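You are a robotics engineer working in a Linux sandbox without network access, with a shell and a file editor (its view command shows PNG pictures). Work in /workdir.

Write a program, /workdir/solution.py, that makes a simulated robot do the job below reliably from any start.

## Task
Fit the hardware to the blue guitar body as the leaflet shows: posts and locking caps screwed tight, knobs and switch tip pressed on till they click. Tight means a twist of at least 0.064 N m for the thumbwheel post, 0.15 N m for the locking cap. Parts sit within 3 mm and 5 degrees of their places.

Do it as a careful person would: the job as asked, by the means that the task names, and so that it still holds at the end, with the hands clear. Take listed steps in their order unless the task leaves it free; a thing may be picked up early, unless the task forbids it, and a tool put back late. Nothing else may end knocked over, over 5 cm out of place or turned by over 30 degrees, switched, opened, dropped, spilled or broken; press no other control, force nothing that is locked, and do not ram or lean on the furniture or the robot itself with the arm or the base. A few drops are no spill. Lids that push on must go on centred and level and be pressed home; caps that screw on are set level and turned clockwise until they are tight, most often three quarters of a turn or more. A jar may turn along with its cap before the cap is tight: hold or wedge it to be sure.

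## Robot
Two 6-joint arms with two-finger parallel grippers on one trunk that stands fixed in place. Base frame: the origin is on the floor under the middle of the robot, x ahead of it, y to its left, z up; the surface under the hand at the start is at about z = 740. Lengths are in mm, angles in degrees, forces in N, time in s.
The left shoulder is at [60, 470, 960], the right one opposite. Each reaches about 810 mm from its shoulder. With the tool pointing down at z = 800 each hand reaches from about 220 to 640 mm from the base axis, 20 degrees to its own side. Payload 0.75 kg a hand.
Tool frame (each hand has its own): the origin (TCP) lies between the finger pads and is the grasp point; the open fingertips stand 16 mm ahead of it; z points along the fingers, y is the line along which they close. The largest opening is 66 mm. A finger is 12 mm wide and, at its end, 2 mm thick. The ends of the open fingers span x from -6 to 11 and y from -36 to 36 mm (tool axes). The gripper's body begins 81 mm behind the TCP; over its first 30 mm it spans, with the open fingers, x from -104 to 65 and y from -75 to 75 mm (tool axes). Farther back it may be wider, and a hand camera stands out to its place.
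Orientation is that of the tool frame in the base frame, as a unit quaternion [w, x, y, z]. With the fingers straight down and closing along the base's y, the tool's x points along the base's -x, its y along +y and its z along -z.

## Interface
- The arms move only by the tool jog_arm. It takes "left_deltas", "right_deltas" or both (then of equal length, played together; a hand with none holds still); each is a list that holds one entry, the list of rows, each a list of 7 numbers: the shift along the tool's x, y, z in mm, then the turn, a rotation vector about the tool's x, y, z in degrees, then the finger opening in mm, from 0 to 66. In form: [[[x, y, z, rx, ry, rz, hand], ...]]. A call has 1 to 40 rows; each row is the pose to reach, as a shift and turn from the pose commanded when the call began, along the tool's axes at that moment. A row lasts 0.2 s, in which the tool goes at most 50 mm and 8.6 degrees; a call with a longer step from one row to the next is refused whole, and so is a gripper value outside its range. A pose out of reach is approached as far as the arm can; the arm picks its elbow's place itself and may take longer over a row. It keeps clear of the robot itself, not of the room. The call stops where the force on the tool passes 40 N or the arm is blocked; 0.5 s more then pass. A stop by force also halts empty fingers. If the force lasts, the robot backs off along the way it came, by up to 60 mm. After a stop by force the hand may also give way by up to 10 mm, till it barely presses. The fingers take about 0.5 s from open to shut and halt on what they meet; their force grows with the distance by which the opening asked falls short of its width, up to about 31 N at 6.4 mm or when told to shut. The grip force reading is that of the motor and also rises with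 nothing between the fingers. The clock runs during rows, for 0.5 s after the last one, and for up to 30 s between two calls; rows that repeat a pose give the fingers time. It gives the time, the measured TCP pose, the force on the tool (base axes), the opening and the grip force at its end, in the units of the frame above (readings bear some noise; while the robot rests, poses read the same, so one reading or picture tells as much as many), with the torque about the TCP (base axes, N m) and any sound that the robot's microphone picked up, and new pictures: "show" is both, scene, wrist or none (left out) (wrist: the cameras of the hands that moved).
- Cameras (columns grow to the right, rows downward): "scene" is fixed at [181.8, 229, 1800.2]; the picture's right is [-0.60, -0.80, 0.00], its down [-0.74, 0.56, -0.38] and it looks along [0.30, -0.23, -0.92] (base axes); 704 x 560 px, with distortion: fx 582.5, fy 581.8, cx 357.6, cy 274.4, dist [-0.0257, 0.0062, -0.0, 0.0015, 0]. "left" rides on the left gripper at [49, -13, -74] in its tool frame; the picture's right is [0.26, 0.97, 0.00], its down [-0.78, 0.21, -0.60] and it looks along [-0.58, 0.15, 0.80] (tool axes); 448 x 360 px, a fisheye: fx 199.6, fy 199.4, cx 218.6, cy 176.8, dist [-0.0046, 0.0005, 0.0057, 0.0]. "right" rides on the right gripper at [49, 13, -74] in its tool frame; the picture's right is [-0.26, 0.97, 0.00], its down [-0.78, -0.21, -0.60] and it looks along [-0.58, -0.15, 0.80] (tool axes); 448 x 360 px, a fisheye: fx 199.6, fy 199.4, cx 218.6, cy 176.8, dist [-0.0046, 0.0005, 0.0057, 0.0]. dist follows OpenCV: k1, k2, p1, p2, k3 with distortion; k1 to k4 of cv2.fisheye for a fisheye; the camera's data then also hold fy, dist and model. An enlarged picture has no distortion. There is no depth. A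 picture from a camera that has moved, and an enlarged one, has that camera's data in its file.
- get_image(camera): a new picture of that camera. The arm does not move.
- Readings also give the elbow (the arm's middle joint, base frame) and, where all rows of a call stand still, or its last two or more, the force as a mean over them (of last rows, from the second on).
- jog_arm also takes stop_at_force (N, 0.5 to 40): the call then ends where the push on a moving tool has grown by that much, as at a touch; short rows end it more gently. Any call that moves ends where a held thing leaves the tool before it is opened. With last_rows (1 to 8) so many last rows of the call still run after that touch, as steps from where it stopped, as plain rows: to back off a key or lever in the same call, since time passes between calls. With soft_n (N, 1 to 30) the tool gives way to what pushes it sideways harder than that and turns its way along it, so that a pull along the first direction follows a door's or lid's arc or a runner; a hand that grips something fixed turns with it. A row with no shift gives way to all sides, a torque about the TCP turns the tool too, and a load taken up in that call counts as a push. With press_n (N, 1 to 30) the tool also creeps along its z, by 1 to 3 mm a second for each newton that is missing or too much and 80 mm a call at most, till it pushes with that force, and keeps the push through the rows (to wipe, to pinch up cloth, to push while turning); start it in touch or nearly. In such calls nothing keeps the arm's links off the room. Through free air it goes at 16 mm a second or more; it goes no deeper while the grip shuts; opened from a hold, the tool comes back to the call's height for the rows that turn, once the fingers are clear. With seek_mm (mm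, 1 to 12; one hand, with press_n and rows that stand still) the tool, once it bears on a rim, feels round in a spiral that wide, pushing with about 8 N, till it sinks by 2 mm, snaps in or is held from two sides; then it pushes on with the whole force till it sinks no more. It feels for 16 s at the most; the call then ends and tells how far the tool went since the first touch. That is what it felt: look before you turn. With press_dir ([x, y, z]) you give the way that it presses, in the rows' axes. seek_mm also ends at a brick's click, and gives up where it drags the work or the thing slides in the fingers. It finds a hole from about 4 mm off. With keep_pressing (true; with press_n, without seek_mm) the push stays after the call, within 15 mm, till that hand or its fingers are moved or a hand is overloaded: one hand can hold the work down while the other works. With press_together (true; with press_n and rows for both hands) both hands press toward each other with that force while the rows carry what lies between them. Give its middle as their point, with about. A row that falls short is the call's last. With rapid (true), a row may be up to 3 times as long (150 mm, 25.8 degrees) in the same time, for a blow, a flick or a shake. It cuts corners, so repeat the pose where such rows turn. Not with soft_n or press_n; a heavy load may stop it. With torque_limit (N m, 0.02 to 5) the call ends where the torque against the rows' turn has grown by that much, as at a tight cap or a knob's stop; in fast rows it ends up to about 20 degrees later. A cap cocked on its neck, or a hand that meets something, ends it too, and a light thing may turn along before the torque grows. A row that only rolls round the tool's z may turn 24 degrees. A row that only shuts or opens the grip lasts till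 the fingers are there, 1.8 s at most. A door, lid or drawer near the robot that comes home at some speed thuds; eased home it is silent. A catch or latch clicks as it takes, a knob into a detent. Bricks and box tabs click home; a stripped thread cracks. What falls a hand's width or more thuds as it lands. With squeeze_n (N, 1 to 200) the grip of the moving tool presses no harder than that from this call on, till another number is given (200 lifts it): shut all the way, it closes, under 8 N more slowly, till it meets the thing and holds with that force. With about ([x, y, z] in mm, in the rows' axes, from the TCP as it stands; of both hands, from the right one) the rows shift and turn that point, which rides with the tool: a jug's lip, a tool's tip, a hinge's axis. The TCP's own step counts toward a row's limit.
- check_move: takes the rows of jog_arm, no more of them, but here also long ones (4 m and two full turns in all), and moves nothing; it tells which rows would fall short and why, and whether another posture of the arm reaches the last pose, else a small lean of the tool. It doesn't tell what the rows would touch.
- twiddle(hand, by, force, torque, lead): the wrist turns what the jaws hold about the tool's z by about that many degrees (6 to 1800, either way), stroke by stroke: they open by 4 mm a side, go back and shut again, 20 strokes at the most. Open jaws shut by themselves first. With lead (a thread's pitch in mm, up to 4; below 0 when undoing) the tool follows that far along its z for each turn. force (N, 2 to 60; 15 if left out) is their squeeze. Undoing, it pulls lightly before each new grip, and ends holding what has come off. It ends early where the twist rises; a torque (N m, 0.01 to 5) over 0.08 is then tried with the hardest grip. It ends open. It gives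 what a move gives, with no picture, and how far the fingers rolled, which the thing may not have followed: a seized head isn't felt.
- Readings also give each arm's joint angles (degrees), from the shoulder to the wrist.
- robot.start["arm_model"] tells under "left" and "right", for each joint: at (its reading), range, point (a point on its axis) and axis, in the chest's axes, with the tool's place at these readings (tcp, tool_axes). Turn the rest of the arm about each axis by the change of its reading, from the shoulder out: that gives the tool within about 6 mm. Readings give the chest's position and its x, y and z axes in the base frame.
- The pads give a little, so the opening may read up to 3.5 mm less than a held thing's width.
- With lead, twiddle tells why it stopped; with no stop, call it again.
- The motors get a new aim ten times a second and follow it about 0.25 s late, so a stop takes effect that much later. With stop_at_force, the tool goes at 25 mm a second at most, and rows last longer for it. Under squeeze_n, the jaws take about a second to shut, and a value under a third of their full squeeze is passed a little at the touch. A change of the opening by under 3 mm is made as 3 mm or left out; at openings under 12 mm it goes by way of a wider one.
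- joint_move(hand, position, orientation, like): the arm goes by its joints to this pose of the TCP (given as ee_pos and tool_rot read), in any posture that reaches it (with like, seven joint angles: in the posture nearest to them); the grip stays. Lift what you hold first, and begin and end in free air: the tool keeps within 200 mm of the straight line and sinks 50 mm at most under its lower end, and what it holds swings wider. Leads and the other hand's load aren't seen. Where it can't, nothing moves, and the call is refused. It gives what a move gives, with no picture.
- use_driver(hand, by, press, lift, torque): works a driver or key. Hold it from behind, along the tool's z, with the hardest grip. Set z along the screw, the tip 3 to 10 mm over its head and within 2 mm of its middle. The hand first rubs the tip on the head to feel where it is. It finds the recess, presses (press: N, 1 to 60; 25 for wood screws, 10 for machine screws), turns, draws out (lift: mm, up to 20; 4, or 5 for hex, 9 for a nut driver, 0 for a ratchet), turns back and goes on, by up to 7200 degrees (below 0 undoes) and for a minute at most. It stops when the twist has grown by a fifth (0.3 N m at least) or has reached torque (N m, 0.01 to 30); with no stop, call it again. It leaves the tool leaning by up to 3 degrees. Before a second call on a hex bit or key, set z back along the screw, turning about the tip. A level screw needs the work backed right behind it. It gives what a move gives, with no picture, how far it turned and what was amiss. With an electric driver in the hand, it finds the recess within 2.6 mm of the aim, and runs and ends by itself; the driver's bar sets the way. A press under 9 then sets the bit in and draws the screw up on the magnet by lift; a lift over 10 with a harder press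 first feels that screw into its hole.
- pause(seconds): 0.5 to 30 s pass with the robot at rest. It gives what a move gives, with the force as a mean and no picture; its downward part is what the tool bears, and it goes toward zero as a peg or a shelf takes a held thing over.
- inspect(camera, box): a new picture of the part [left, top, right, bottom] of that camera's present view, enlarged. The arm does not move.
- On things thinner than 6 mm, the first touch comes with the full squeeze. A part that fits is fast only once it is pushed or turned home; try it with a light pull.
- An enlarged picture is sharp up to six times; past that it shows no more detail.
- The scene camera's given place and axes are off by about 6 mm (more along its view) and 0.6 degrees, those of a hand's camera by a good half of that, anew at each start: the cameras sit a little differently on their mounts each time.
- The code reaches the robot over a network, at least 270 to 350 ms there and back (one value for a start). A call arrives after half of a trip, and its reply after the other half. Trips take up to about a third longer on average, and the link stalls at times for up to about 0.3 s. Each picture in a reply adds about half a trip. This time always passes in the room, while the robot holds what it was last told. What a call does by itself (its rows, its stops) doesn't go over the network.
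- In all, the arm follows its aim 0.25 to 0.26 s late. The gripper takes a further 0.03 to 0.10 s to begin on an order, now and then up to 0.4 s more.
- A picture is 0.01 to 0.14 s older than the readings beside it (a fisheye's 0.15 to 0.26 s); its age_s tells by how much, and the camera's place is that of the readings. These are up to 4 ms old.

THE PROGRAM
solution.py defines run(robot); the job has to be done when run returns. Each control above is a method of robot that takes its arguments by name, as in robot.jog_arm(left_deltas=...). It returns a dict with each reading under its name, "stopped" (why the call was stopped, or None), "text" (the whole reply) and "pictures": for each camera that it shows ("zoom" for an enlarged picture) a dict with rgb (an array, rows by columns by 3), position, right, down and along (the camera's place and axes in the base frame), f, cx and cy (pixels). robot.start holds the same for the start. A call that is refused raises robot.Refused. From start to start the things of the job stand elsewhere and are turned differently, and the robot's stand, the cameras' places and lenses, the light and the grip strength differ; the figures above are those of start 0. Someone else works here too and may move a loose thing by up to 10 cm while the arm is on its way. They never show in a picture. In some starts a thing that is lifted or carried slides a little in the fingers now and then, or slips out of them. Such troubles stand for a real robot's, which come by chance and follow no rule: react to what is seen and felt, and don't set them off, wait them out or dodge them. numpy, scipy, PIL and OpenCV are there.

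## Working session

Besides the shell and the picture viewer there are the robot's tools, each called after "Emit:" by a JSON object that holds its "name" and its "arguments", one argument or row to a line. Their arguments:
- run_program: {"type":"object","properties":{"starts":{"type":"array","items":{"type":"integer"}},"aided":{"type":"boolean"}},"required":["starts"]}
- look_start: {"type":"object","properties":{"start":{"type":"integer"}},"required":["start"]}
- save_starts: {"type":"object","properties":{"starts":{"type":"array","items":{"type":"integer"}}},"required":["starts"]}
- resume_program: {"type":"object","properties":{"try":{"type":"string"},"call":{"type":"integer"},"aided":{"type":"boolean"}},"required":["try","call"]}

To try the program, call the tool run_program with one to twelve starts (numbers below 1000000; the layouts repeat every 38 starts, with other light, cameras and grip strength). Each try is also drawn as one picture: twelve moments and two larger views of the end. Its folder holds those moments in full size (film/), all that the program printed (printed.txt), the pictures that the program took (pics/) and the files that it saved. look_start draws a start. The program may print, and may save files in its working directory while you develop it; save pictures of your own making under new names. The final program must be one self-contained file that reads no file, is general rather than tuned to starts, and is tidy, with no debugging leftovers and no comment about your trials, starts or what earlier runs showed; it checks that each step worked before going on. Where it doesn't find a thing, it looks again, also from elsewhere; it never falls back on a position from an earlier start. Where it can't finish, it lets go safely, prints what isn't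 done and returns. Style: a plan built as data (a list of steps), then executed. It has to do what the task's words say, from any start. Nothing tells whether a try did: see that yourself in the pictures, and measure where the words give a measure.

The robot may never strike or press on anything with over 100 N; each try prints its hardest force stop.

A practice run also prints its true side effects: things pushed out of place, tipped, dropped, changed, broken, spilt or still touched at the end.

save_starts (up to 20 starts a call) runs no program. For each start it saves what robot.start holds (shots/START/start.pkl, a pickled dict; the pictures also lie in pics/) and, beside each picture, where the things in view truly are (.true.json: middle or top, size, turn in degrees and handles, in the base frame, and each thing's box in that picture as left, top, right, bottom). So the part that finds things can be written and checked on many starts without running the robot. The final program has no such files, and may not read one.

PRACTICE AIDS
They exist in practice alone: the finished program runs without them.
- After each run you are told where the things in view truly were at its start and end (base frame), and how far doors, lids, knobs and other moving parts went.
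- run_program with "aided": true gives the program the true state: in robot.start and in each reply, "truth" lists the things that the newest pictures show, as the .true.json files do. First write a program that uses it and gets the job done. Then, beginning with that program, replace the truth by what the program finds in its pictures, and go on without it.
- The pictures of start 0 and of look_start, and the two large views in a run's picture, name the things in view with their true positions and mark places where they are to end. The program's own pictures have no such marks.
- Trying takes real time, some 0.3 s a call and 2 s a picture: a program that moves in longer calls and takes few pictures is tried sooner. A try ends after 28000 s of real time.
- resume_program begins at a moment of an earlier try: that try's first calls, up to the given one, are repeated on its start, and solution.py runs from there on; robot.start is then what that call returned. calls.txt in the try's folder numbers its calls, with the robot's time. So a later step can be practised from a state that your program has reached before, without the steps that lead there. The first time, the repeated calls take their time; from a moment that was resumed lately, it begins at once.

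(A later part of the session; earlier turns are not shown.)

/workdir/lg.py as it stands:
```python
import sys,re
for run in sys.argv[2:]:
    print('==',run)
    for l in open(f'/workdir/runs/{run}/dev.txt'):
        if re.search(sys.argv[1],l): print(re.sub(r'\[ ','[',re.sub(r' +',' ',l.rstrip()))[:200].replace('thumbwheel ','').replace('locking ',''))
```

```bash
cd /workdir && python3 lg.py 'CALT' 012_start{11,13,14} | cut -c1-170; python3 lg.py '.' 012_start11 | sed -n 1,60p | cut -c1-150 | grep -E "found|cpu|PRINT|hunted|leaflet"
```

```text
== 012_start11
[237 605] CALT 26.0 1 T [0.05 0.06 0.05] F [6.5 -9.3 -1.6] lag [0.26 0.33 -0.76 -0.12 0.31 0.47]
[238 608] CALT 26.0 2 T [0.06 0.03 0.03] F [7.6 -7.4 -2.8] lag [0.04 -0.24 0.51 0.11 -0.61 -0.09]
[239 610] CALT 26.0 3 T [0.08 0.04 0.02] F [7.2 -7.2 -0.7] lag [0.16 -0.06 -0.1 -0.13 0.15 -0.12]
[240 612] CALT 26.0 4 T [0.01 -0.01 0.01] F [5.2 -6.3 -1.4] lag [0.2 -0.14 0.17 -0.2 -0.3 0.01]
[241 614] CALT 26.0 5 T [0.06 0.01 0. ] F [6.5 -6.4 -2.3] lag [0.06 0.08 -0.23 0.06 0. 0.19]
[245 621] CALT 0 1 T [0.11 0. 0.16] F [7.2 -7.2 -2.1] lag [-0.02 0.12 -0.24 0.09 0.13 1.18]
[246 623] CALT 0 2 T [0.05 -0.02 0.23] F [5.7 -6.4 -1.4] lag [0.05 -0.33 0.64 -0.08 -0.69 1.39]
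[247 626] CALT 0 3 T [0.07 -0.03 0.2 ] F [5.9 -5.8 -3.1] lag [-0.13 -0.15 0.34 0.27 -0.31 0.86]
[248 628] CALT 0 4 T [0.15 0.06 0.19] F [6.9 -6.5 -1. ] lag [-0.16 -0.16 0.34 0.3 -0.24 0.71]
[249 630] CALT 0 5 T [0.14 0.1 0.13] F [5.3 -6.8 -1.5] lag [-0.05 -0.15 0.32 0.07 -0.39 0.69]
== 012_start13
[217 525] CALT 26.0 1 T [0.11 -0.06 -0.07] F [-3.9 -5.5 -0.1] lag [-0.07 0.24 -0.28 0.35 0.04 0.01]
[218 527] CALT 26.0 2 T [0.04 -0.02 -0.01] F [-3. -4. 0.7] lag [-0.03 0.06 -0.01 0.24 -0.04 0.15]
[219 529] CALT 26.0 3 T [-0.06 0.01 -0.01] F [0.9 0.1 -0.3] lag [-0.06 -0.21 0.27 0.24 -0.04 0.23]
[220 531] CALT 26.0 4 T [0.09 -0.02 -0.02] F [-3.3 -4.9 -0.5] lag [-0.05 -0.17 0.23 0.22 -0.14 -0.03]
[221 533] CALT 26.0 5 T [0.12 -0.1 0.01] F [-4.6 -6.6 0.6] lag [-0.1 -0.23 0.46 0.26 -0.54 0.22]
[225 541] CALT 0 1 T [-0.02 0.12 0.1 ] F [-0.9 -0.2 3.3] lag [-0.05 -0.19 0.55 0.24 -0.42 0.8 ]
[226 543] CALT 0 2 T [-0.12 0.1 0.07] F [1.7 1.2 6. ] lag [-0.04 -0.23 0.58 0.27 -0.39 0.84]
[227 545] CALT 0 3 T [0. 0.12 0.15] F [-0.3 -0.4 2.9] lag [-0.04 -0.18 0.46 0.32 -0.24 0.97]
[228 547] CALT 0 4 T [-0.09 -0.03 0.18] F [2.4 0.9 4.1] lag [0.01 -0.11 0.26 0.22 -0.08 1.46]
[229 549] CALT 0 5 T [-0.11 0.1 0.15] F [1.7 0.8 5.8] lag [-0.02 -0.14 0.32 0.32 -0.18 1.11]
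== 012_start14
[213 546] CALT 26.0 1 T [0.03 0.08 0. ] F [0.6 -0.4 0.4] lag [-0.01 -0.1 0.08 -0.12 -0.04 0.15]
[214 548] CALT 26.0 2 T [-0.03 0.01 0.05] F [-2.3 2.9 1. ] lag [0.02 -0.11 0.05 -0.12 -0.01 0.4 ]
[215 550] CALT 26.0 3 T [0.01 0.03 0.01] F [-1.9 2.4 0.8] lag [0.01 -0.11 0.06 -0.12 -0. 0.07]
[216 552] CALT 26.0 4 T [0.02 0.03 0. ] F [-3.2 2.7 1. ] lag [-0.03 -0.11 0.03 -0.11 0.04 0.25]
[217 554] CALT 26.0 5 T [-0.01 0.03 0.05] F [-1.2 0.8 0.4] lag [0.05 -0.14 0.04 -0.13 0.09 0.14]
[220 560] CALT 0 1 T [0.02 0.06 0.16] F [-2.7 3.8 1.7] lag [-0.05 -0.11 0.12 0.05 -0.12 1.23]
[221 562] CALT 0 2 T [-0.05 0.01 0.09] F [-2.3 3.3 0.9] lag [-0.04 -0.12 0.11 0.05 -0.13 1.13]
[222 565] CALT 0 3 T [-0.03 -0.02 0.2 ] F [-1.6 3.4 0.6] lag [-0.05 -0.12 0.1 0.06 -0.1 1.57]
[223 567] CALT 0 4 T [-0.09 -0.03 0.25] F [-3.2 3.9 0.9] lag [-0.04 -0.15 0.12 0.06 -0.08 1.73]
[224 569] CALT 0 5 T [-0.07 -0.03 0.2 ] F [-2.8 3.3 0.7] lag [-0.06 -0.15 0.12 0.08 -0.04 1.73]
[22 84] leaflet [252. 3.] 0.0 0.81
[24 90] found pickup ring [-40.2 262.1 -40.5] t0 h82 sc0.69
[24 90] found pickup ring [-56.5 403.4 -40.5] t0 h137 sc0.76
[25 90] found saddle [-111.5 287.1 -37.1] t0 h117 sc0.68
[25 90] found saddle [-147.5 291. -37.1] t0 h9 sc0.72
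[26 90] found saddle [7.1 244. -37.1] t0 h73 sc0.79
[27 90] found saddle [-88.3 319. -37.1] t0 h24 sc0.75
[28 90] found saddle [-154.7 398.2 -37.1] t0 h2 sc0.75
[30 100] found cream pickup [120.4 313. -30.9] t0 h25 sc0.71
[31 100] found saddle [36. 330. -37.1] t0 h98 sc0.72
[34 106] found black pickup [188.5 406. -33.7] t8 h150 sc0.64
[37 114] found tailpiece [-161.4 -350.2 -37.6] t1 h75 sc0.90
[38 114] found switch tip [-176.2 -275.7 -48.4] t86 h91 sc0.73
[39 114] found knob [-69.3 -365.7 -35.5] t0 h2 sc0.77
[41 114] found post [-14. -362.5 -33. ] t90 h105 sc0.64
[42 114] found knob [20. -430.9 -44.4] t0 h-1 sc0.76
[42 114] found cap [52. -464.2 -47.1] t180 h-178 sc0.77
[44 124] found bridge [95.5 -267.9 -38.1] t1 h1 sc0.71
[45 124] found knob [88.5 -324.6 -35.5] t0 h-2 sc0.79
[48 129] found post [197.7 -247.2 -41.9] t90 h94 sc0.71
[49 129] found cap [211.4 -372. -47. ] t0 h2 sc0.73
[49 129] cpu 21.890519879 ['bla', 'bri', 'cre', 'kno', 'kno', 'kno', 'loc', 'loc', 'pic', 'pic', 'sad', 'sad', 'sad', 'sad', 'sad', 'sad', 'swi', 'tai
[52 135] PRINT switch tip at (78, -144): no grasp takes the switch tip to its place; looking again
[55 140] found switch tip [-176.3 -274.9 -47.9] t82 h93 sc0.76
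[55 140] hunted switch tip 1
[55 140] PRINT switch tip at (78, -144): no grasp takes the switch tip to its place; looking again
[59 146] found switch tip [-175.2 -277.2 -48.6] t89 h91 sc0.74
[60 146] hunted switch tip 1
[60 146] PRINT switch tip at (78, -144): no grasp takes the switch tip to its place; looking again
[63 156] found switch tip [-176.8 -275.2 -48.4] t86 h92 sc0.66
[63 156] hunted switch tip 1
[63 156] PRINT switch tip at (78, -144): no grasp takes the switch tip to its place; looking again
[66 162] found switch tip [-177.4 -273.2 -48.3] t86 h91 sc0.78
[67 162] hunted switch tip 1
[67 162] PRINT switch tip at (78, -144): no grasp takes the switch tip to its place; looking again
[70 169] found switch tip [-175.1 -275. -48.3] t86 h89 sc0.72
[70 169] hunted switch tip 1
[70 169] PRINT switch tip at (78, -144): no grasp takes the switch tip to its place; looking again
[74 182] hunted switch tip 0
[78 186] found switch tip [-176.4 -276.1 -48.3] t86 h90 sc0.73
[79 186] hunted switch tip 1
[79 186] PRINT switch tip at (78, -144): no grasp takes the switch tip to its place; looking again
[82 195] found switch tip [-175.3 -278.3 -48.7] t89 h91 sc0.73
[82 195] hunted switch tip 1
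```

```bash
cd /workdir && python3 lg.py 'STEP|plan|found|again|PRINT|hunted|FAILED' 012_start8 | cut -c1-170 | sed -n 1,70p | grep -v -E "saddle|pickup"; python3 lg.py 'STEP|plan|found|again|PRINT|hunted|FAILED|turn|STOP' 012_start12 | cut -c1-170 | grep -v -E "saddle|pickup"
```

```text
== 012_start8
[44 137] found knob [-53.2 -251.4 -35.5] t0 h2 sc0.79
[45 137] found post [-126.5 -245.7 -33. ] t90 h159 sc0.65
[45 137] found cap [-165. -296. -38.1] t0 h-1 sc0.78
[45 137] found switch tip [-112.4 -280.2 -39.4] t86 h8 sc0.66
[47 137] found post [91.8 -315.6 -33. ] t46 h-57 sc0.47
[50 137] found knob [-141.7 -430.9 -35.5] t1 h-1 sc0.68
[52 152] found tailpiece [90.6 -361.8 -37.7] t0 h0 sc0.86
[52 152] found bridge [123. -318.4 -38.2] t0 h169 sc0.66
[53 152] found knob [65.5 -259.8 -35.5] t0 h-0 sc0.77
[55 152] found cap [14.6 -380.9 -38.1] t0 h1 sc0.62
[58 159] STEP switch tip at (78, -144)
[58 159] plan switch tip [-112.4 -280.2 -39.4] t86 h8 sc0.66 right final lean -34 53 tips [0.03 0. 7.5 ] open 16.0
[60 166] again switch tip [-109.6 -276.5 -39.2] t86 h8 sc0.75 [2.84 3.7 0.24]
[90 212] STEP post at (43, 44)
[93 216] plan post [-126.5 -245.7 -33. ] t90 h159 sc0.65 right via post [-50. -374. -33.1] t47 h-60 sc0.65 lean -0 -43 tips [-1.5 0. 12.8] open 28.0
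[95 221] again post [-123.7 -239.1 -32.9] t90 h160 sc0.72 [2.75 6.6 0.02]
[105 242] again post [-51.5 -374. -33.3] t48 h-60 sc0.76 [-0.27 0.27 1.34]
[105 242] plan post [-51.5 -374. -33.3] t48 h-60 sc0.76 right final lean -33 15 tips [-0.78 0. 9.9 ] open 28.0
[107 250] again post [-50.3 -377.5 -33.7] t131 h31 sc0.47 [1.21 -3.51 -0.34]
[107 250] plan post [-50.3 -377.5 -33.7] t131 h31 sc0.47 right via post [-50. -374. -33.1] t47 h-60 sc0.47 lean -41 43 tips [-3. 0. 12.8] open 28.0
[109 256] again post [-50. -374.9 -33.3] t48 h-60 sc0.76 [0.27 2.62 0.42]
[109 256] plan post [-50. -374.9 -33.3] t48 h-60 sc0.76 right final lean -33 15 tips [-0.78 0. 9.9 ] open 28.0
[111 262] again post [-50. -376.8 -33.3] t47 h5 sc0.61 [0.07 -1.97 0.01]
[111 262] plan post [-50. -376.8 -33.3] t47 h5 sc0.61 right final lean -32 15 tips [-0.78 0. 9.9 ] open 28.0
[113 266] again post [-50.5 -374.7 -34. ] t132 h122 sc0.64 [-0.53 2.14 -0.75]
[113 266] plan post [-50.5 -374.7 -34. ] t132 h122 sc0.64 right via post [-50. -374. -33.1] t47 h-60 sc0.64 lean -42 43 tips [-3. 0. 12.8] open 28.0
[115 274] again post [-51.9 -374.2 -33.3] t48 h-60 sc0.77 [-1.43 0.52 0.67]
[115 274] plan post [-51.9 -374.2 -33.3] t48 h-60 sc0.77 right final lean -33 15 tips [-0.78 0. 9.9 ] open 28.0
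[117 282] again post [-50.2 -375.7 -33.8] t131 h-61 sc0.53 [1.69 -1.52 -0.46]
[117 282] FAILED 7 attempts were not enough
[117 282] STEP post at (-43, 44)
[120 288] plan post [-50.2 -375.7 -33.8] t131 h-61 sc0.53 right via post [-50. -374. -33.1] t47 h-60 sc0.53 lean -49 36 tips [-2.97 0. 12.41] open 28.0
[122 296] again post [-49.9 -376.8 -33.8] t131 h113 sc0.63 [0.34 -1.1 -0.02]
[122 296] plan post [-49.9 -376.8 -33.8] t131 h113 sc0.63 right via post [-50. -374. -33.1] t47 h-60 sc0.63 lean -41 43 tips [-3. 0. 12.8] open 28.0
[124 305] again post [-51.5 -374.4 -33.4] t48 h-60 sc0.75 [-1.59 2.37 0.45]
[124 305] plan post [-51.5 -374.4 -33.4] t48 h-60 sc0.75 right final lean -48 0 tips [0. 0. 7.8] open 28.0
[126 313] again post [-50.3 -376.4 -33. ] t47 h-58 sc0.65 [1.17 -1.92 0.32]
== 012_start12
[40 124] found tailpiece [94.9 -357.8 -37.6] t0 h0 sc0.77
[41 124] found post [-158.3 -372.1 -33.1] t91 h43 sc0.70
[42 124] found knob [-146.8 -277.3 -35.5] t0 h1 sc0.69
[43 124] found cap [-30.3 -272.5 -38.1] t0 h0 sc0.71
[44 124] found post [7.4 -314.8 -33. ] t90 h95 sc0.66
[46 124] found knob [28.7 -242.3 -35.5] t1 h1 sc0.76
[47 124] found switch tip [59.9 -318.4 -39.3] t86 h-32 sc0.66
[49 136] found tailpiece [202.9 -297.6 -46.6] t0 h107 sc0.53
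[51 136] found cap [47.8 -391.5 -38.1] t0 h-3 sc0.76
[54 141] found knob [182.9 -373.5 -44.5] t0 h0 sc0.64
[54 141] STEP switch tip at (78, -144)
[54 141] plan switch tip [59.9 -318.4 -39.3] t86 h-32 sc0.66 right via switch tip [-90. -318. -39.3] t86 h-30 sc0.66 lean 4 4 tips [-3. 0. 10.] open 16.0
[56 147] PRINT switch tip at (78, -144): it is not where it was; looking again
[60 151] found switch tip [4.5 -368.6 -39.3] t86 h-171 sc0.70
[60 151] hunted switch tip 1
[60 151] plan switch tip [4.5 -368.6 -39.3] t86 h-171 sc0.70 right final lean 26 -60 tips [1.6 0. 6.77] open 16.0
[62 156] again switch tip [4.6 -368.1 -39.3] t86 h-171 sc0.83 [0.16 0.42 0.04]
[96 213] STEP tailpiece at (0, 92)
[99 217] PRINT tailpiece at (0, 92): no grasp takes the tailpiece to its place; looking again
[101 222] found bridge [201.9 -298.2 -47. ] t1 h116 sc0.69
[103 226] hunted tailpiece 1
[103 226] plan tailpiece [94.9 -357.8 -37.6] t0 h0 sc0.77 right via tailpiece [-138. -62. -37.6] t0 h-90 sc0.77 lean 15 15 tips [-0.78 0. 3.1 ] open 23.6
[105 230] again tailpiece [95.5 -359.4 -37.5] t1 h0 sc0.81 [0.56 -1.67 0.08]
[117 252] again tailpiece [-137.9 -63.4 -37.2] t1 h-89 sc0.77 [0.18 -0.72 0.45]
[117 252] plan tailpiece [-137.9 -63.4 -37.2] t1 h-89 sc0.77 left final lean -22 -23 tips [1.85 0. 6.77] open 23.6
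[120 263] again tailpiece [-139.5 -64.2 -37.4] t1 h-89 sc0.69 [-1.52 -0.82 -0.26]
[167 346] STEP cap at (43, 92)
[170 351] plan cap [-30.3 -272.5 -38.1] t0 h0 sc0.71 right via cap [-138. -22. -38.] t0 h-120 sc0.71 lean 7 8 tips [1.79 0. 3.5 ] open 26.0
[173 360] again cap [-30.1 -273.8 -38. ] t0 h-3 sc0.75 [0.28 -1.25 0.05]
[186 384] again cap [-136.9 -24.9 -38. ] t0 h-123 sc0.83 [0.17 0.4 -0.44]
[186 384] plan cap [-136.9 -24.9 -38. ] t0 h-123 sc0.83 left final lean -30 -30 tips [-2.48 0. 4.95] open 26.0
[189 398] again cap [-138.5 -27.3 -38.1] t0 h0 sc0.65 [-1.55 -2.32 -0.06]
[220 460] turn 100
[222 463] STOPPED stopped in row 2 (left hand): the torque grew by the amount asked; the commanded pose is now the measured one
[224 466] turn 0 STOP
[226 477] turn 101
[228 488] turn 100
[230 498] turn 100
[235 513] turn 100
[240 522] STOPPED stopped in row 8 (left hand): the torque grew by the amount asked; the commanded pose is now the measured one
[242 527] turn 30 STOP
[247 536] STOPPED stopped in row 6 (left hand): the torque grew by the amount asked; the commanded pose is now the measured one
[249 540] turn 22 STOP
[253 551] turn 45
[255 558] turn 45
[258 568] turn 46
[268 593] turn 101
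[271 605] turn 101
[274 616] turn 100
[277 628] turn 101
[280 639] turn 100
[282 649] turn 100
[286 662] turn 100
[288 672] turn 100
```

```bash
cd /workdir && wc -l s/*.py && cat s/k_work.py
```

```text
    97 s/a_geometry.py
    93 s/b_shapes.py
   119 s/c_catalogue.py
   139 s/d_view.py
   120 s/e_bench.py
   214 s/e_find.py
   126 s/f_kinematics.py
   256 s/g_hand.py
    78 s/h_bench.py
   196 s/i_plan.py
   174 s/j_look.py
   456 s/k_work.py
  2068 total


# ------------------------------------------------------------------- holding

FULL_SQUEEZE = 200
SLIDES = [np.eye(6)[axis] * amount for axis, size in ((0, 3.5), (2, 3.5), (4, 15)) for amount in (size, -size)]


class Hold:
    """A part in a hand's fingers. Its seat is its pose in the tool's frame."""

    def __init__(self, hand, kind, seat):
        self.hand, self.kind, self.seat, self.width = hand, kind, seat, hand.width

    @property
    def pose(self):
        return self.hand.tool @ self.seat

    @property
    def height(self):
        return self.pose[2, 3]

    @property
    def screen(self):
        return self.kind.screen, self.pose, 1

    @property
    def grasp(self):
        return Grasps(inverse(self.seat)[None], np.array([self.width + 1]), np.zeros(1))

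    def tool_for(self, place):
        return place @ inverse(self.seat)

    def turned_from(self, seat):
        return norm(change_to(self.seat, seat)[3:])

    def view(self):
        return self.hand.zoom(ball(apply(self.pose, self.kind.middle), self.kind.radius + 8), detail=8)

    def measure(self):
        """Take the seat from a picture. The part may have slid, or be the other way up than it seemed."""
        view, kind = self.view(), self.kind
        pivot, place = view.tool @ pose(PINCH), view.tool @ self.seat
        starts = [place] + [pivot @ moved(np.eye(4), slide) @ inverse(pivot) @ place for slide in SLIDES]
        if kind.round:
            starts.append(moved_about(place, apply(place, Z * np.mean(kind.grips[0][3:5])), np.r_[0, 0, 0, 180 * place[:3, 1]]))
        same, *others = [fit([view], kind.shape, start, spread_about(pivot, start, [1.5, 0.2, 1, 2, 4, 2]),
                             2.5 * scale_at(view, place[:3, 3])) for start in starts]
        other = max(others, key=lambda found: found.score)
        self.seat = inverse(view.tool) @ (other if other.score > same.score + 0.07 else same).pose

    def measure_on(self, level):
        """Take the seat from a picture while the underside rests on a level, which settles the part's distance."""
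        view = self.view()
        place = slid(self.pose, view, level - self.height)
        found = fit([view], self.kind.shape, place, [1, 1, 0.1, 1.5, 1.5, 1.5], 1.5 * scale_at(view, place[:3, 3]))
        if found.score < 0.45:
            self.measure()
        else:
            self.seat = inverse(view.tool) @ found.pose

    def facing(self, place, obstacles):
        """Of the poses in which the part lies as in this one, the easiest for the hand; None if there is none."""
        station = Station(self.kind, place, [self.hand], self.grasp, watched=True, slack=15).check(obstacles)
        return station.best_place() if np.isfinite(station.costs.min()) else None

    def land(self, place, height, overshoot, within):
        """Bring the part down on a place from a height, by the shoulder alone."""
        hand, point, level = self.hand, self.seat[:3, 3], place[2, 3]
        hand.settle(self.tool_for(pose(-height * hand.dip(point)) @ place), point, within)
        hand.sink(self.height - level + overshoot, point)
        if self.height > level + 0.5:
            hand.sink(self.height - level + overshoot + 1, point)

    def lower(self, level):
        """Lower the part straight to a level, or until something stops it."""
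        hand, before = self.hand, np.inf
        entry = raised(hand.tool, -self.height)
        while level + 0.5 < self.height < before - 1:
            before = self.height
            hand.move(*hand.line_to(raised(entry, max(level - 2, before - 7))), speed=0.3, free=False)

    def let_go(self, rise):
        hand, tool = self.hand, self.hand.tool
        hand.hold = None
        hand.move(*hand.line_to(lifted(tool, rise)), speed=0.6, grip=self.width + 1 + 2 * GAP)


def lifted(tool, rise):
    """A tool pose drawn up so that the open fingers slide past what is between them."""
    return pose(unit(Z - tool[2, 1] * tool[:3, 1]) * rise) @ tool


# ------------------------------------------------------------------- fitting

ATTEMPTS, HOPS = 16, 16
ASIDE = unit((-0.89, 0, -0.45))        # across the camera's line of sight to the fingertips, in the tool's frame


class Fitter(Lookout):
    """Takes parts from the bench to their places."""

    origin = spot = np.zeros(3)          # where the part in work set out from, and where it last was

    def carry_out(self, step):
        """Fit a part, with as many set-downs and new tries as that takes."""
        part, failures, self.looks = None, 0, []
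        for _ in range(ATTEMPTS):
            part = part or self.choose(step, failures)
            self.origin = self.spot = middle_of(part)
            try:
                if step.bears(part, step.seat):
                    if step.fasten(self, part, step):
                        self.bench.mate(None)
                        self.bench.fitted.append(Found(step.kind, step.place(step.home), 1))
                        return
                    part = self.examine(step)
                part = self.advance(part, step)
            except Trouble as trouble:
                print(f'{step.name}: {trouble}; looking again')
                self.empty_hands()
                part, failures = self.track_down(step), failures + 1
        raise Trouble(f'{ATTEMPTS} attempts were not enough')

    def empty_hands(self):
        """Put down whatever is still held, right where it is."""
        for hold in [hand.hold for hand in self.hands if hand.hold]:
            with contextlib.suppress(Trouble):
                hold.lower(TABLE - 30)
            hold.let_go(28)

    def choose(self, step, failures):
        """The nearest loose part for a step, or after failures each of the others in turn."""
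        if not self.bench.of_kind(step.kind):
            self.hunt(step.kind, sorted(HUNTING_GROUNDS, key=lambda point: norm(point - self.spot[:2])) * 2)
        parts = sorted(self.bench.of_kind(step.kind), key=lambda part: norm(middle_of(part)[:2] - step.at))
        if not parts:
            raise Trouble(f'no {step.kind.name} is to be seen')
        return parts[failures % len(parts)]

    def track_down(self, step):
        """Look for a part that went astray: on its place if it was near there, and back along its way."""
        if norm(self.spot[:2] - step.at) < 30 + step.kind.radius:
            with contextlib.suppress(Trouble):
                return self.examine(step)
        self.hunt(step.kind, np.linspace(self.spot, self.origin, int(norm(self.spot - self.origin) / 120) + 2))
        return None

    def advance(self, part, step):
        """Take a part one leg of its way. Gives it as it lies afterwards."""
        kind = part.kind
        try:
            transfer = plan(part, step.place(step.seat), self.hands, self.bench.obstacles(part))
        except Trouble:
            self.bench.forget(part)
            raise
        hand, tool = transfer.hand, transfer.source @ transfer.grasp
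        self.travel(hand, lifted(tool, 28), opening=max(transfer.opening, 36))
        if part.mated:
            found, tool = part, self.sight_body(hand, step, [(kind.screen, part.pose, 2)]) @ tool
        else:
            found, view = self.look_again(hand, part)
            place = nearest_alike(kind, found.pose, part.pose)
            if angle_between(place[:3, 2], part.pose[:3, 2]) > 8 or norm(change_to(place, part.pose)[3:]) > 10:
                return found
            expected = pose(part.pose[:3, 3], place[:3, :3]) if norm(middle_of(found) - middle_of(part)) < 5 else place
            tool = fit([view], kind.shape, place, [1.2, 1.2, 0.7, 0.5, 0.5, 3], 5, expected).pose @ inverse(part.pose) @ tool
        self.bench.forget(found)
        try:
            hold = self.pick(kind, transfer, tool)
            if not transfer.final:
                return self.set_down(hold, transfer.target @ transfer.grasp)
            self.put_on(hold, step)
        except Trouble as trouble:
            self.spot = apply(hand.tool, PINCH)
            if not hand.hold:
                raise
            print(f'{step.name}: {trouble}; setting it aside')
            return self.set_aside(hand.hold)
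        return self.examine(step)

    def pick(self, kind, transfer, tool):
        """Take up a part from a tool pose."""
        for hand in self.hands:
            hand.clicked = False
        hand = transfer.hand
        hand.move(*hand.line_to(lifted(tool, 14)), opening=transfer.opening)
        hand.move(*hand.line_to(tool), speed=0.4)
        hand.settle(tool)
        hand.grip(0, squeeze_n=FULL_SQUEEZE)
        seat = pose((apply(inverse(hand.tool), apply(tool, PINCH)) - PINCH) * [1, 0, 1]) @ inverse(transfer.grasp)
        hand.hold = hold = Hold(hand, kind, seat)
        if abs(hand.width - transfer.width + 1) > 4:
            hold.let_go(25)
            raise Trouble('the fingers did not get hold of it')
        hand.move(*hand.line_to(raised(hand.tool, 25)), speed=0.6)
        hold.measure()
        return hold

    def set_down(self, hold, tool):
        """Put a held part down from about this tool pose. Gives it as it lies then."""
        hand, kind = hold.hand, hold.kind
        tool = raised(tool, rise_to_rest(kind, tool @ hold.seat))
        self.travel(hand, raised(tool, 14))
        hand.move(*hand.line_to(raised(tool, 2)), speed=0.4)
        hand.sink(hand.tool[2, 3] - tool[2, 3] + 2.5, hold.seat[:3, 3])
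        place = hold.pose
        hold.let_go(28)
        return self.look_again(hand, Found(kind, place, 1))[0]

    def set_aside(self, hold):
        """Put a held part down where that is easiest with the grasp that it has."""
        obstacles = self.bench.obstacles()
        stations = [station.check(obstacles) for station in resting_stations(hold.kind, obstacles, [hold.hand], hold.grasp)]
        stations = [station for station in stations if np.isfinite(station.costs.min())]
        if not stations:
            raise Trouble('there is no place to set it down')
        place = min(stations, key=lambda station: station.costs.min()).best_place()
        self.spot = place[:3, 3]
        return self.set_down(hold, hold.tool_for(place))

    def sight_body(self, hand, step, screens=()):
        """How the body is shifted as the hand's camera sees it, which makes up for the arm's errors."""
        view = hand.zoom(ball(step.place(0)[:3, 3], 110), [*screens, *self.bench.screens()])
        found = fit([view], LANDMARKS, np.eye(4), spread_about(pose(view.eye), np.eye(4), [1, 1, 1, 0.2, 0.2, 0.2]), 7)
        return found.pose if found.score > 0.4 else np.eye(4)

    def sight_mate(self, hand, step, shift, screens):
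        """The shift, as the thing that a step's part goes on bears it out."""
        shape, nominal, single = step.mate
        view = hand.zoom(apply(nominal, shape.points * 1.3), [*screens, *self.bench.screens(single)], detail=6)
        found = fit([view], shape, shift @ nominal, [0.5, 0.5, 0.15, 0.1, 0.1, 0.5], 1.2 * scale_at(view, nominal[:3, 3]))
        return found.pose @ inverse(nominal) if found.seen > 12 and found.score > 0.3 else shift

    def put_on(self, hold, step):
        """Take a held part to its place, put it on and let go."""
        hand = hold.hand
        for _ in range(2):
            place = hold.facing(step.place(step.seat), self.bench.obstacles())
            if place is None:
                raise Trouble('it cannot be put on as it is held')
            mouth, before = raised(place, step.mouth - step.seat), hold.seat
            self.travel(hand, self.hover(step, hold.tool_for(mouth)))
            hold.measure()
            if hold.turned_from(before) < 8:
                break
        else:
            raise Trouble('it keeps turning in the fingers')
        shift = self.sight_mate(hand, step, self.sight_body(hand, step, [hold.screen]), [hold.screen])
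        self.insert(hold, step, mouth, shift)
        self.spot = hold.pose[:3, 3]
        hold.let_go(14)
        self.bench.mate(Found(step.kind, step.place(step.seat), 1, True))

    def hover(self, step, tool):
        """A pose above and beside a tool pose at the mouth, from which the camera sees past the part."""
        aside, height = tool[:3, :3] @ ASIDE, max(14, 30 - step.mouth)
        return pose(Z * height + aside * [1, 1, 0] * max(min(step.kind.radius, 26) + 4 - height * aside[2], 0)) @ tool

    def insert(self, hold, step, mouth, shift):
        """Lower a part onto its mate. Each landing on the rim rules out a patch of where the opening may be.

        A small part first touches the rim on purpose, which tells how far it is from the camera.
        """
        hand, level, seat = hold.hand, (shift @ mouth)[2, 3], hold.seat
        offsets = np.mgrid[-2:2:41j, -2:2:41j, 0:1].reshape(3, -1).T
        odds = np.exp(-0.5 * (norm(offsets, axis=1) / 0.45) ** 2)
        first = hold.tool_for(shift @ mouth @ pose(Y * step.rim))
        hand.move(*hand.line_to(raised(first, 14))[:-1], hand.within_reach(raised(first, 4)), speed=0.4)
        if step.rim:
            hold.land(shift @ mouth @ pose(Y * step.rim), 4, 6.5, (0.6, 1.5, 3))
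            hold.measure_on(level if hold.height > level - 4.5 else hold.height)
            shift = self.sight_mate(hand, step, shift, [hold.screen])
        for _ in range(HOPS):
            if hold.height < level - 1:
                hand.move(*hand.line_to(raised(hand.tool, level - hold.height + 2)), speed=0.3, free=False)
            if hold.turned_from(seat) > 15:
                break
            best = offsets[cv2.GaussianBlur(odds.reshape(41, 41), (0, 0), 10 * step.play).argmax()]
            hold.land(pose(best) @ shift @ mouth, 2.5, 4.5, (step.play, 1.2, min(60 * step.play / step.kind.radius, 1.5)))
            if hold.height < level - 0.6 and self.sinks_in(hold, step, shift @ mouth):
                return
            hold.measure_on(level if hold.height > level - (0.3 if step.rim else 2) else hold.height)
            shift = self.sight_mate(hand, step, shift, [hold.screen])
            tried = (hold.pose - shift @ mouth)[:3, 3] * [1, 1, 0]
            odds *= 1 - 0.85 * ramp(abs(offsets - tried).max(axis=1), step.play + 0.2, step.play - 0.1)
        hand.move(*hand.line_to(raised(hand.tool, level - hold.height + 15)), speed=0.5)
        raise Trouble('it does not go in')

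    def sinks_in(self, hold, step, mouth):
        """Take a part on down from the mouth. Tells whether it went in."""
        depth = step.mouth - step.seat
        if step.snug:
            hold.hand.bear_down((6, 10, 14, 18), hold.seat[:3, 3], depth + 2)
        else:
            hold.lower(mouth[2, 3] - depth)
        way = (hold.pose - mouth)[:3, 3]
        return hold.hand.clicked or (-way[2] > (2 if step.snug else 0.6 * depth)
                                     and norm(way[:2]) < np.clip(0.45 * step.kind.radius, 3.5, 7))

    def sight_place(self, step):
        """A slanting view of a step's place, its camera set right by the body's landmarks."""
        kind, place = step.kind, step.place(step.seat)
        hand = self.look_at(apply(place, kind.middle), 125 + kind.radius / 2, 48)
        shift = self.sight_body(hand, step, [(kind.screen, place, 3)])
        view = hand.zoom(ball(apply(shift @ place, kind.middle), kind.radius + 14),
                         [(BODY_BLOCK, np.eye(4), 0), *self.bench.screens()], detail=6)
        view.camera = inverse(shift) @ view.camera
        return view

    def examine(self, step):
        """See how a part sits on its place, from up to three sides if it does not sit well. Gives the part."""
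        kind, views = step.kind, []
        levels = np.linspace(step.home, step.mouth, int(step.mouth - step.home) // 3 + 2)
        starts = [step.place(level) for level in levels]
        slants = [moved(step.place((step.seat + step.mouth) / 2), np.r_[0, 0, 0, side * axis * 10])
                  for axis in (X, Y) for side in (1, -1)]
        while len(views) < 3:
            views.append(self.sight_place(step))
            reach = 2 * scale_at(views[0], starts[0][:3, 3])
            fits = [fit(views, kind.shape, start, [0.4, 0.4, 1.5, 1.5, 1.5, 1], reach) for start in starts]
            if len(views) == 3:
                fits += [fit(views, kind.shape, start, [2, 2, 2, 6, 6, 3], 2 * reach) for start in starts[-1:] + slants]
            best = max(fits, key=lambda found: found.score - 0.005 * abs(found.pose[2, 3] - step.seat))
            part = Found(kind, best.pose, best.score, True)
            if part.score > 0.45 and step.bears(part, step.seat):
                break
        if self.bench.mate(part if part.score > 0.4 else None) is None:
            raise Trouble('it is not on its place')
        return part

    # The ways to fasten a part that sits on its mate. Each tells whether it is fast.

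    def lay(self, part, step):
        return True

    def press(self, part, step):
        """Press a part on with the shut fingertips until it clicks."""
        for aside in (0 * X, 0 * X, X, -X):
            if any(hand.clicked for hand in self.hands):
                break
            part = self.examine(step) if aside.any() else part
            top = apply(part.pose, 2 * step.kind.middle)
            hand, tool = best_press(top, self.hands, self.bench.obstacles(part), self.idle())
            tip = apply(inverse(tool), top)
            self.travel(hand, raised(tool, 14), opening=45)
            touch = self.sight_body(hand, step, [(step.kind.screen, part.pose, 2)]) @ tool @ pose(2 * aside)
            hand.move(*hand.line_to(pose(-3 * hand.dip(tip)) @ touch), speed=0.4, grip=0, squeeze_n=FULL_SQUEEZE)
            hand.settle(pose(-3 * hand.dip(tip)) @ touch, tip, (0.6, 1.5, 5))
            hand.sink(8, tip)
            hand.bear_down((13, 18, 23, 28), tip, part.pose[2, 3] - step.home + 4)
            hand.move(*hand.line_to(raised(hand.tool, 14)), speed=0.6)
        return any(hand.clicked for hand in self.hands)

    def screw(self, part, step):
        """Screw a part tight. If that fails, undo it so that it can be set anew."""
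        turned, tight = self.twist(part, step, 2 * THREAD)
        if tight and (turned > 0.75 * THREAD or step.bears(self.examine(step), step.home)):
            return True
        self.twist(part, step, -min(turned, THREAD) - 180)
        return False

    def twist(self, part, step, most):
        """Turn a part in strokes, at the most so far. Gives how far it went, and whether it got tight.

        Once its twist has stopped the wrist twice, the last strokes go on while the fingers slip on it.
        """
        hand, tools = best_stroke(step.kind, step.place(step.home), self.hands, self.bench.obstacles(part))
        tools, options = (tools, {'torque_limit': 0.06}) if most > 0 else (tools[::-1], {})
        opening, turned, stops = step.kind.grips[0][1] + 2 * GAP, 0, 0
        self.travel(hand, raised(tools[0], 16), opening=45)
        tools = self.sight_body(hand, step, [(step.kind.screen, part.pose, 2)]) @ tools
        hand.move(*hand.line_to(lifted(tools[0], 12)), opening=opening)
        hand.move(*hand.line_to(tools[0]), speed=0.4)
        while stops < 2 and turned < abs(most):
            angle, stopped = self.stroke(hand, tools, opening, squeeze_n=step.squeeze, **options)
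            turned += max(angle, 5)
            stops += stopped and (angle < 25 or turned > 0.75 * THREAD)
        for _ in range(3 * (stops == 2)):
            self.stroke(hand, tools[:10], opening, squeeze_n=step.squeeze, speed=0.6)
        hand.move(*hand.line_to(lifted(hand.tool, 14)), speed=0.6)
        return turned, stops == 2

    def stroke(self, hand, tools, opening, **options):
        """Grip, turn along the tool poses, let go and come back. Gives the angle, and whether it was cut short."""
        hand.settle(tools[0], within=(1.3, 1.2, 4))
        start = hand.tool
        stopped = not hand.move(*map(hand.within_reach, tools[1:]), free=False, grip=0, **options)
        angle, width = norm(change_to(hand.tool, start)[3:]), hand.width
        back = [raised(tool, 3) for tool in tools[min(int(angle / 5), len(tools) - 2):0:-1]] + [tools[0]]
        hand.move(*map(hand.within_reach, back), grip=opening)
        if abs(width + 2 * GAP + 1 - opening) > 4:
            raise Trouble('the fingers did not get hold of it')
        return angle, stopped


# ------------------------------------------------------------------- the plan

THREAD = 1450           # about how far the posts and caps turn until they are home


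class Step(namedtuple('Step', 'kind at mouth seat home play rim mate fasten squeeze snug', defaults=[FULL_SQUEEZE, False])):
    """A part and its place.

    mouth, seat, home: the heights of its underside where it meets its mate, is let go, and is fastened.
    play: how far off it may be and still go in. rim: how far off it lands squarely on the rim.
    mate: what it goes on. squeeze: the grip for turning it. snug: whether it has to be pushed on while held.
    """

    @property
    def name(self):
        return f'{self.kind.name} at ({self.at[0]:g}, {self.at[1]:g})'

    def place(self, level):
        return pose((*self.at, level))

    def bears(self, part, level):
        """Whether a part sits squarely on this place, at the level or below."""
        slack = self.mouth - self.seat if self.snug else max(0.3 * (self.mouth - self.seat), 2.3)
        return (part.mated and part.pose[2, 3] < level + slack and norm(part.pose[:2, 3] - self.at) < 2.5
                and angle_between(part.pose[:3, 2], Z) < 6)


def on(shape, at, level=0, pair=False):
    """A mate: its shape, its pose, and the shape of which it may be a pair."""
    return joined((shape, 0, [(43, 0), (-43, 0)])) if pair else shape, pose((*at, level)), shape


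PLAN = [
    Step(BLACK_PICKUP, CAVITIES[0], 0, -16, -16, 0.4, 0, on(CAVITY, CAVITIES[0]), Fitter.lay),
    Step(CREAM_PICKUP, CAVITIES[1], 0, -16, -16, 0.4, 0, on(CAVITY, CAVITIES[1]), Fitter.lay),
    Step(RING, CAVITIES[0], 10, 0, 0, 0.4, 0, on(BLACK_PICKUP.shape, CAVITIES[0], -16), Fitter.lay),
    Step(RING, CAVITIES[1], 10, 0, 0, 0.4, 0, on(CREAM_PICKUP.shape, CAVITIES[1], -16), Fitter.lay),
    *[Step(POST, at, 0.15, -6.2, -9.7, 0.5, 5, on(BUSHING, at), Fitter.screw, squeeze=20) for at in BUSHINGS],
    Step(BRIDGE, (0, 44), 17.3, 6.2, 6.2, 0.5, 0, on(POST.shape, (0, 44), -9.7, pair=True), Fitter.lay),
    *[Step(SADDLE, (x, 44), 18, 14, 14, 0.3, 5.5, on(BRIDGE.shape, (0, 44), 6.2), Fitter.lay) for x in POCKETS[::-1]],
    Step(TAILPIECE, (0, 92), 22.6, 2, 2, 0.4, 0, on(STUD, (0, 92), pair=True), Fitter.lay),
    *[Step(CAP, at, 22.6, 19.3, 14.8, 0.5, 6.5, on(STUD, at), Fitter.screw) for at in STUDS],
    *[Step(KNOB, at, 15.4, 4.7, 2.3, 0.6, 0, on(POT, at), Fitter.press) for at in POTS],
    Step(TIP, SWITCH, 15, 4.8, 4.8, 0.6, 3, on(LEVER, SWITCH), Fitter.press, snug=True),
]


def run(robot):
    fitter, remaining = Fitter(robot), list(PLAN)
    try:
        fitter.prepare()
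        while remaining:
            fitter.carry_out(remaining[0])
            remaining.pop(0)
    except Trouble as trouble:
        print(f'Stopped: {trouble}. Not done: ' + ', '.join(step.name for step in remaining))
    with contextlib.suppress(Trouble):
        fitter.empty_hands()
        for hand in list(fitter.out):
            fitter.park(hand)
```

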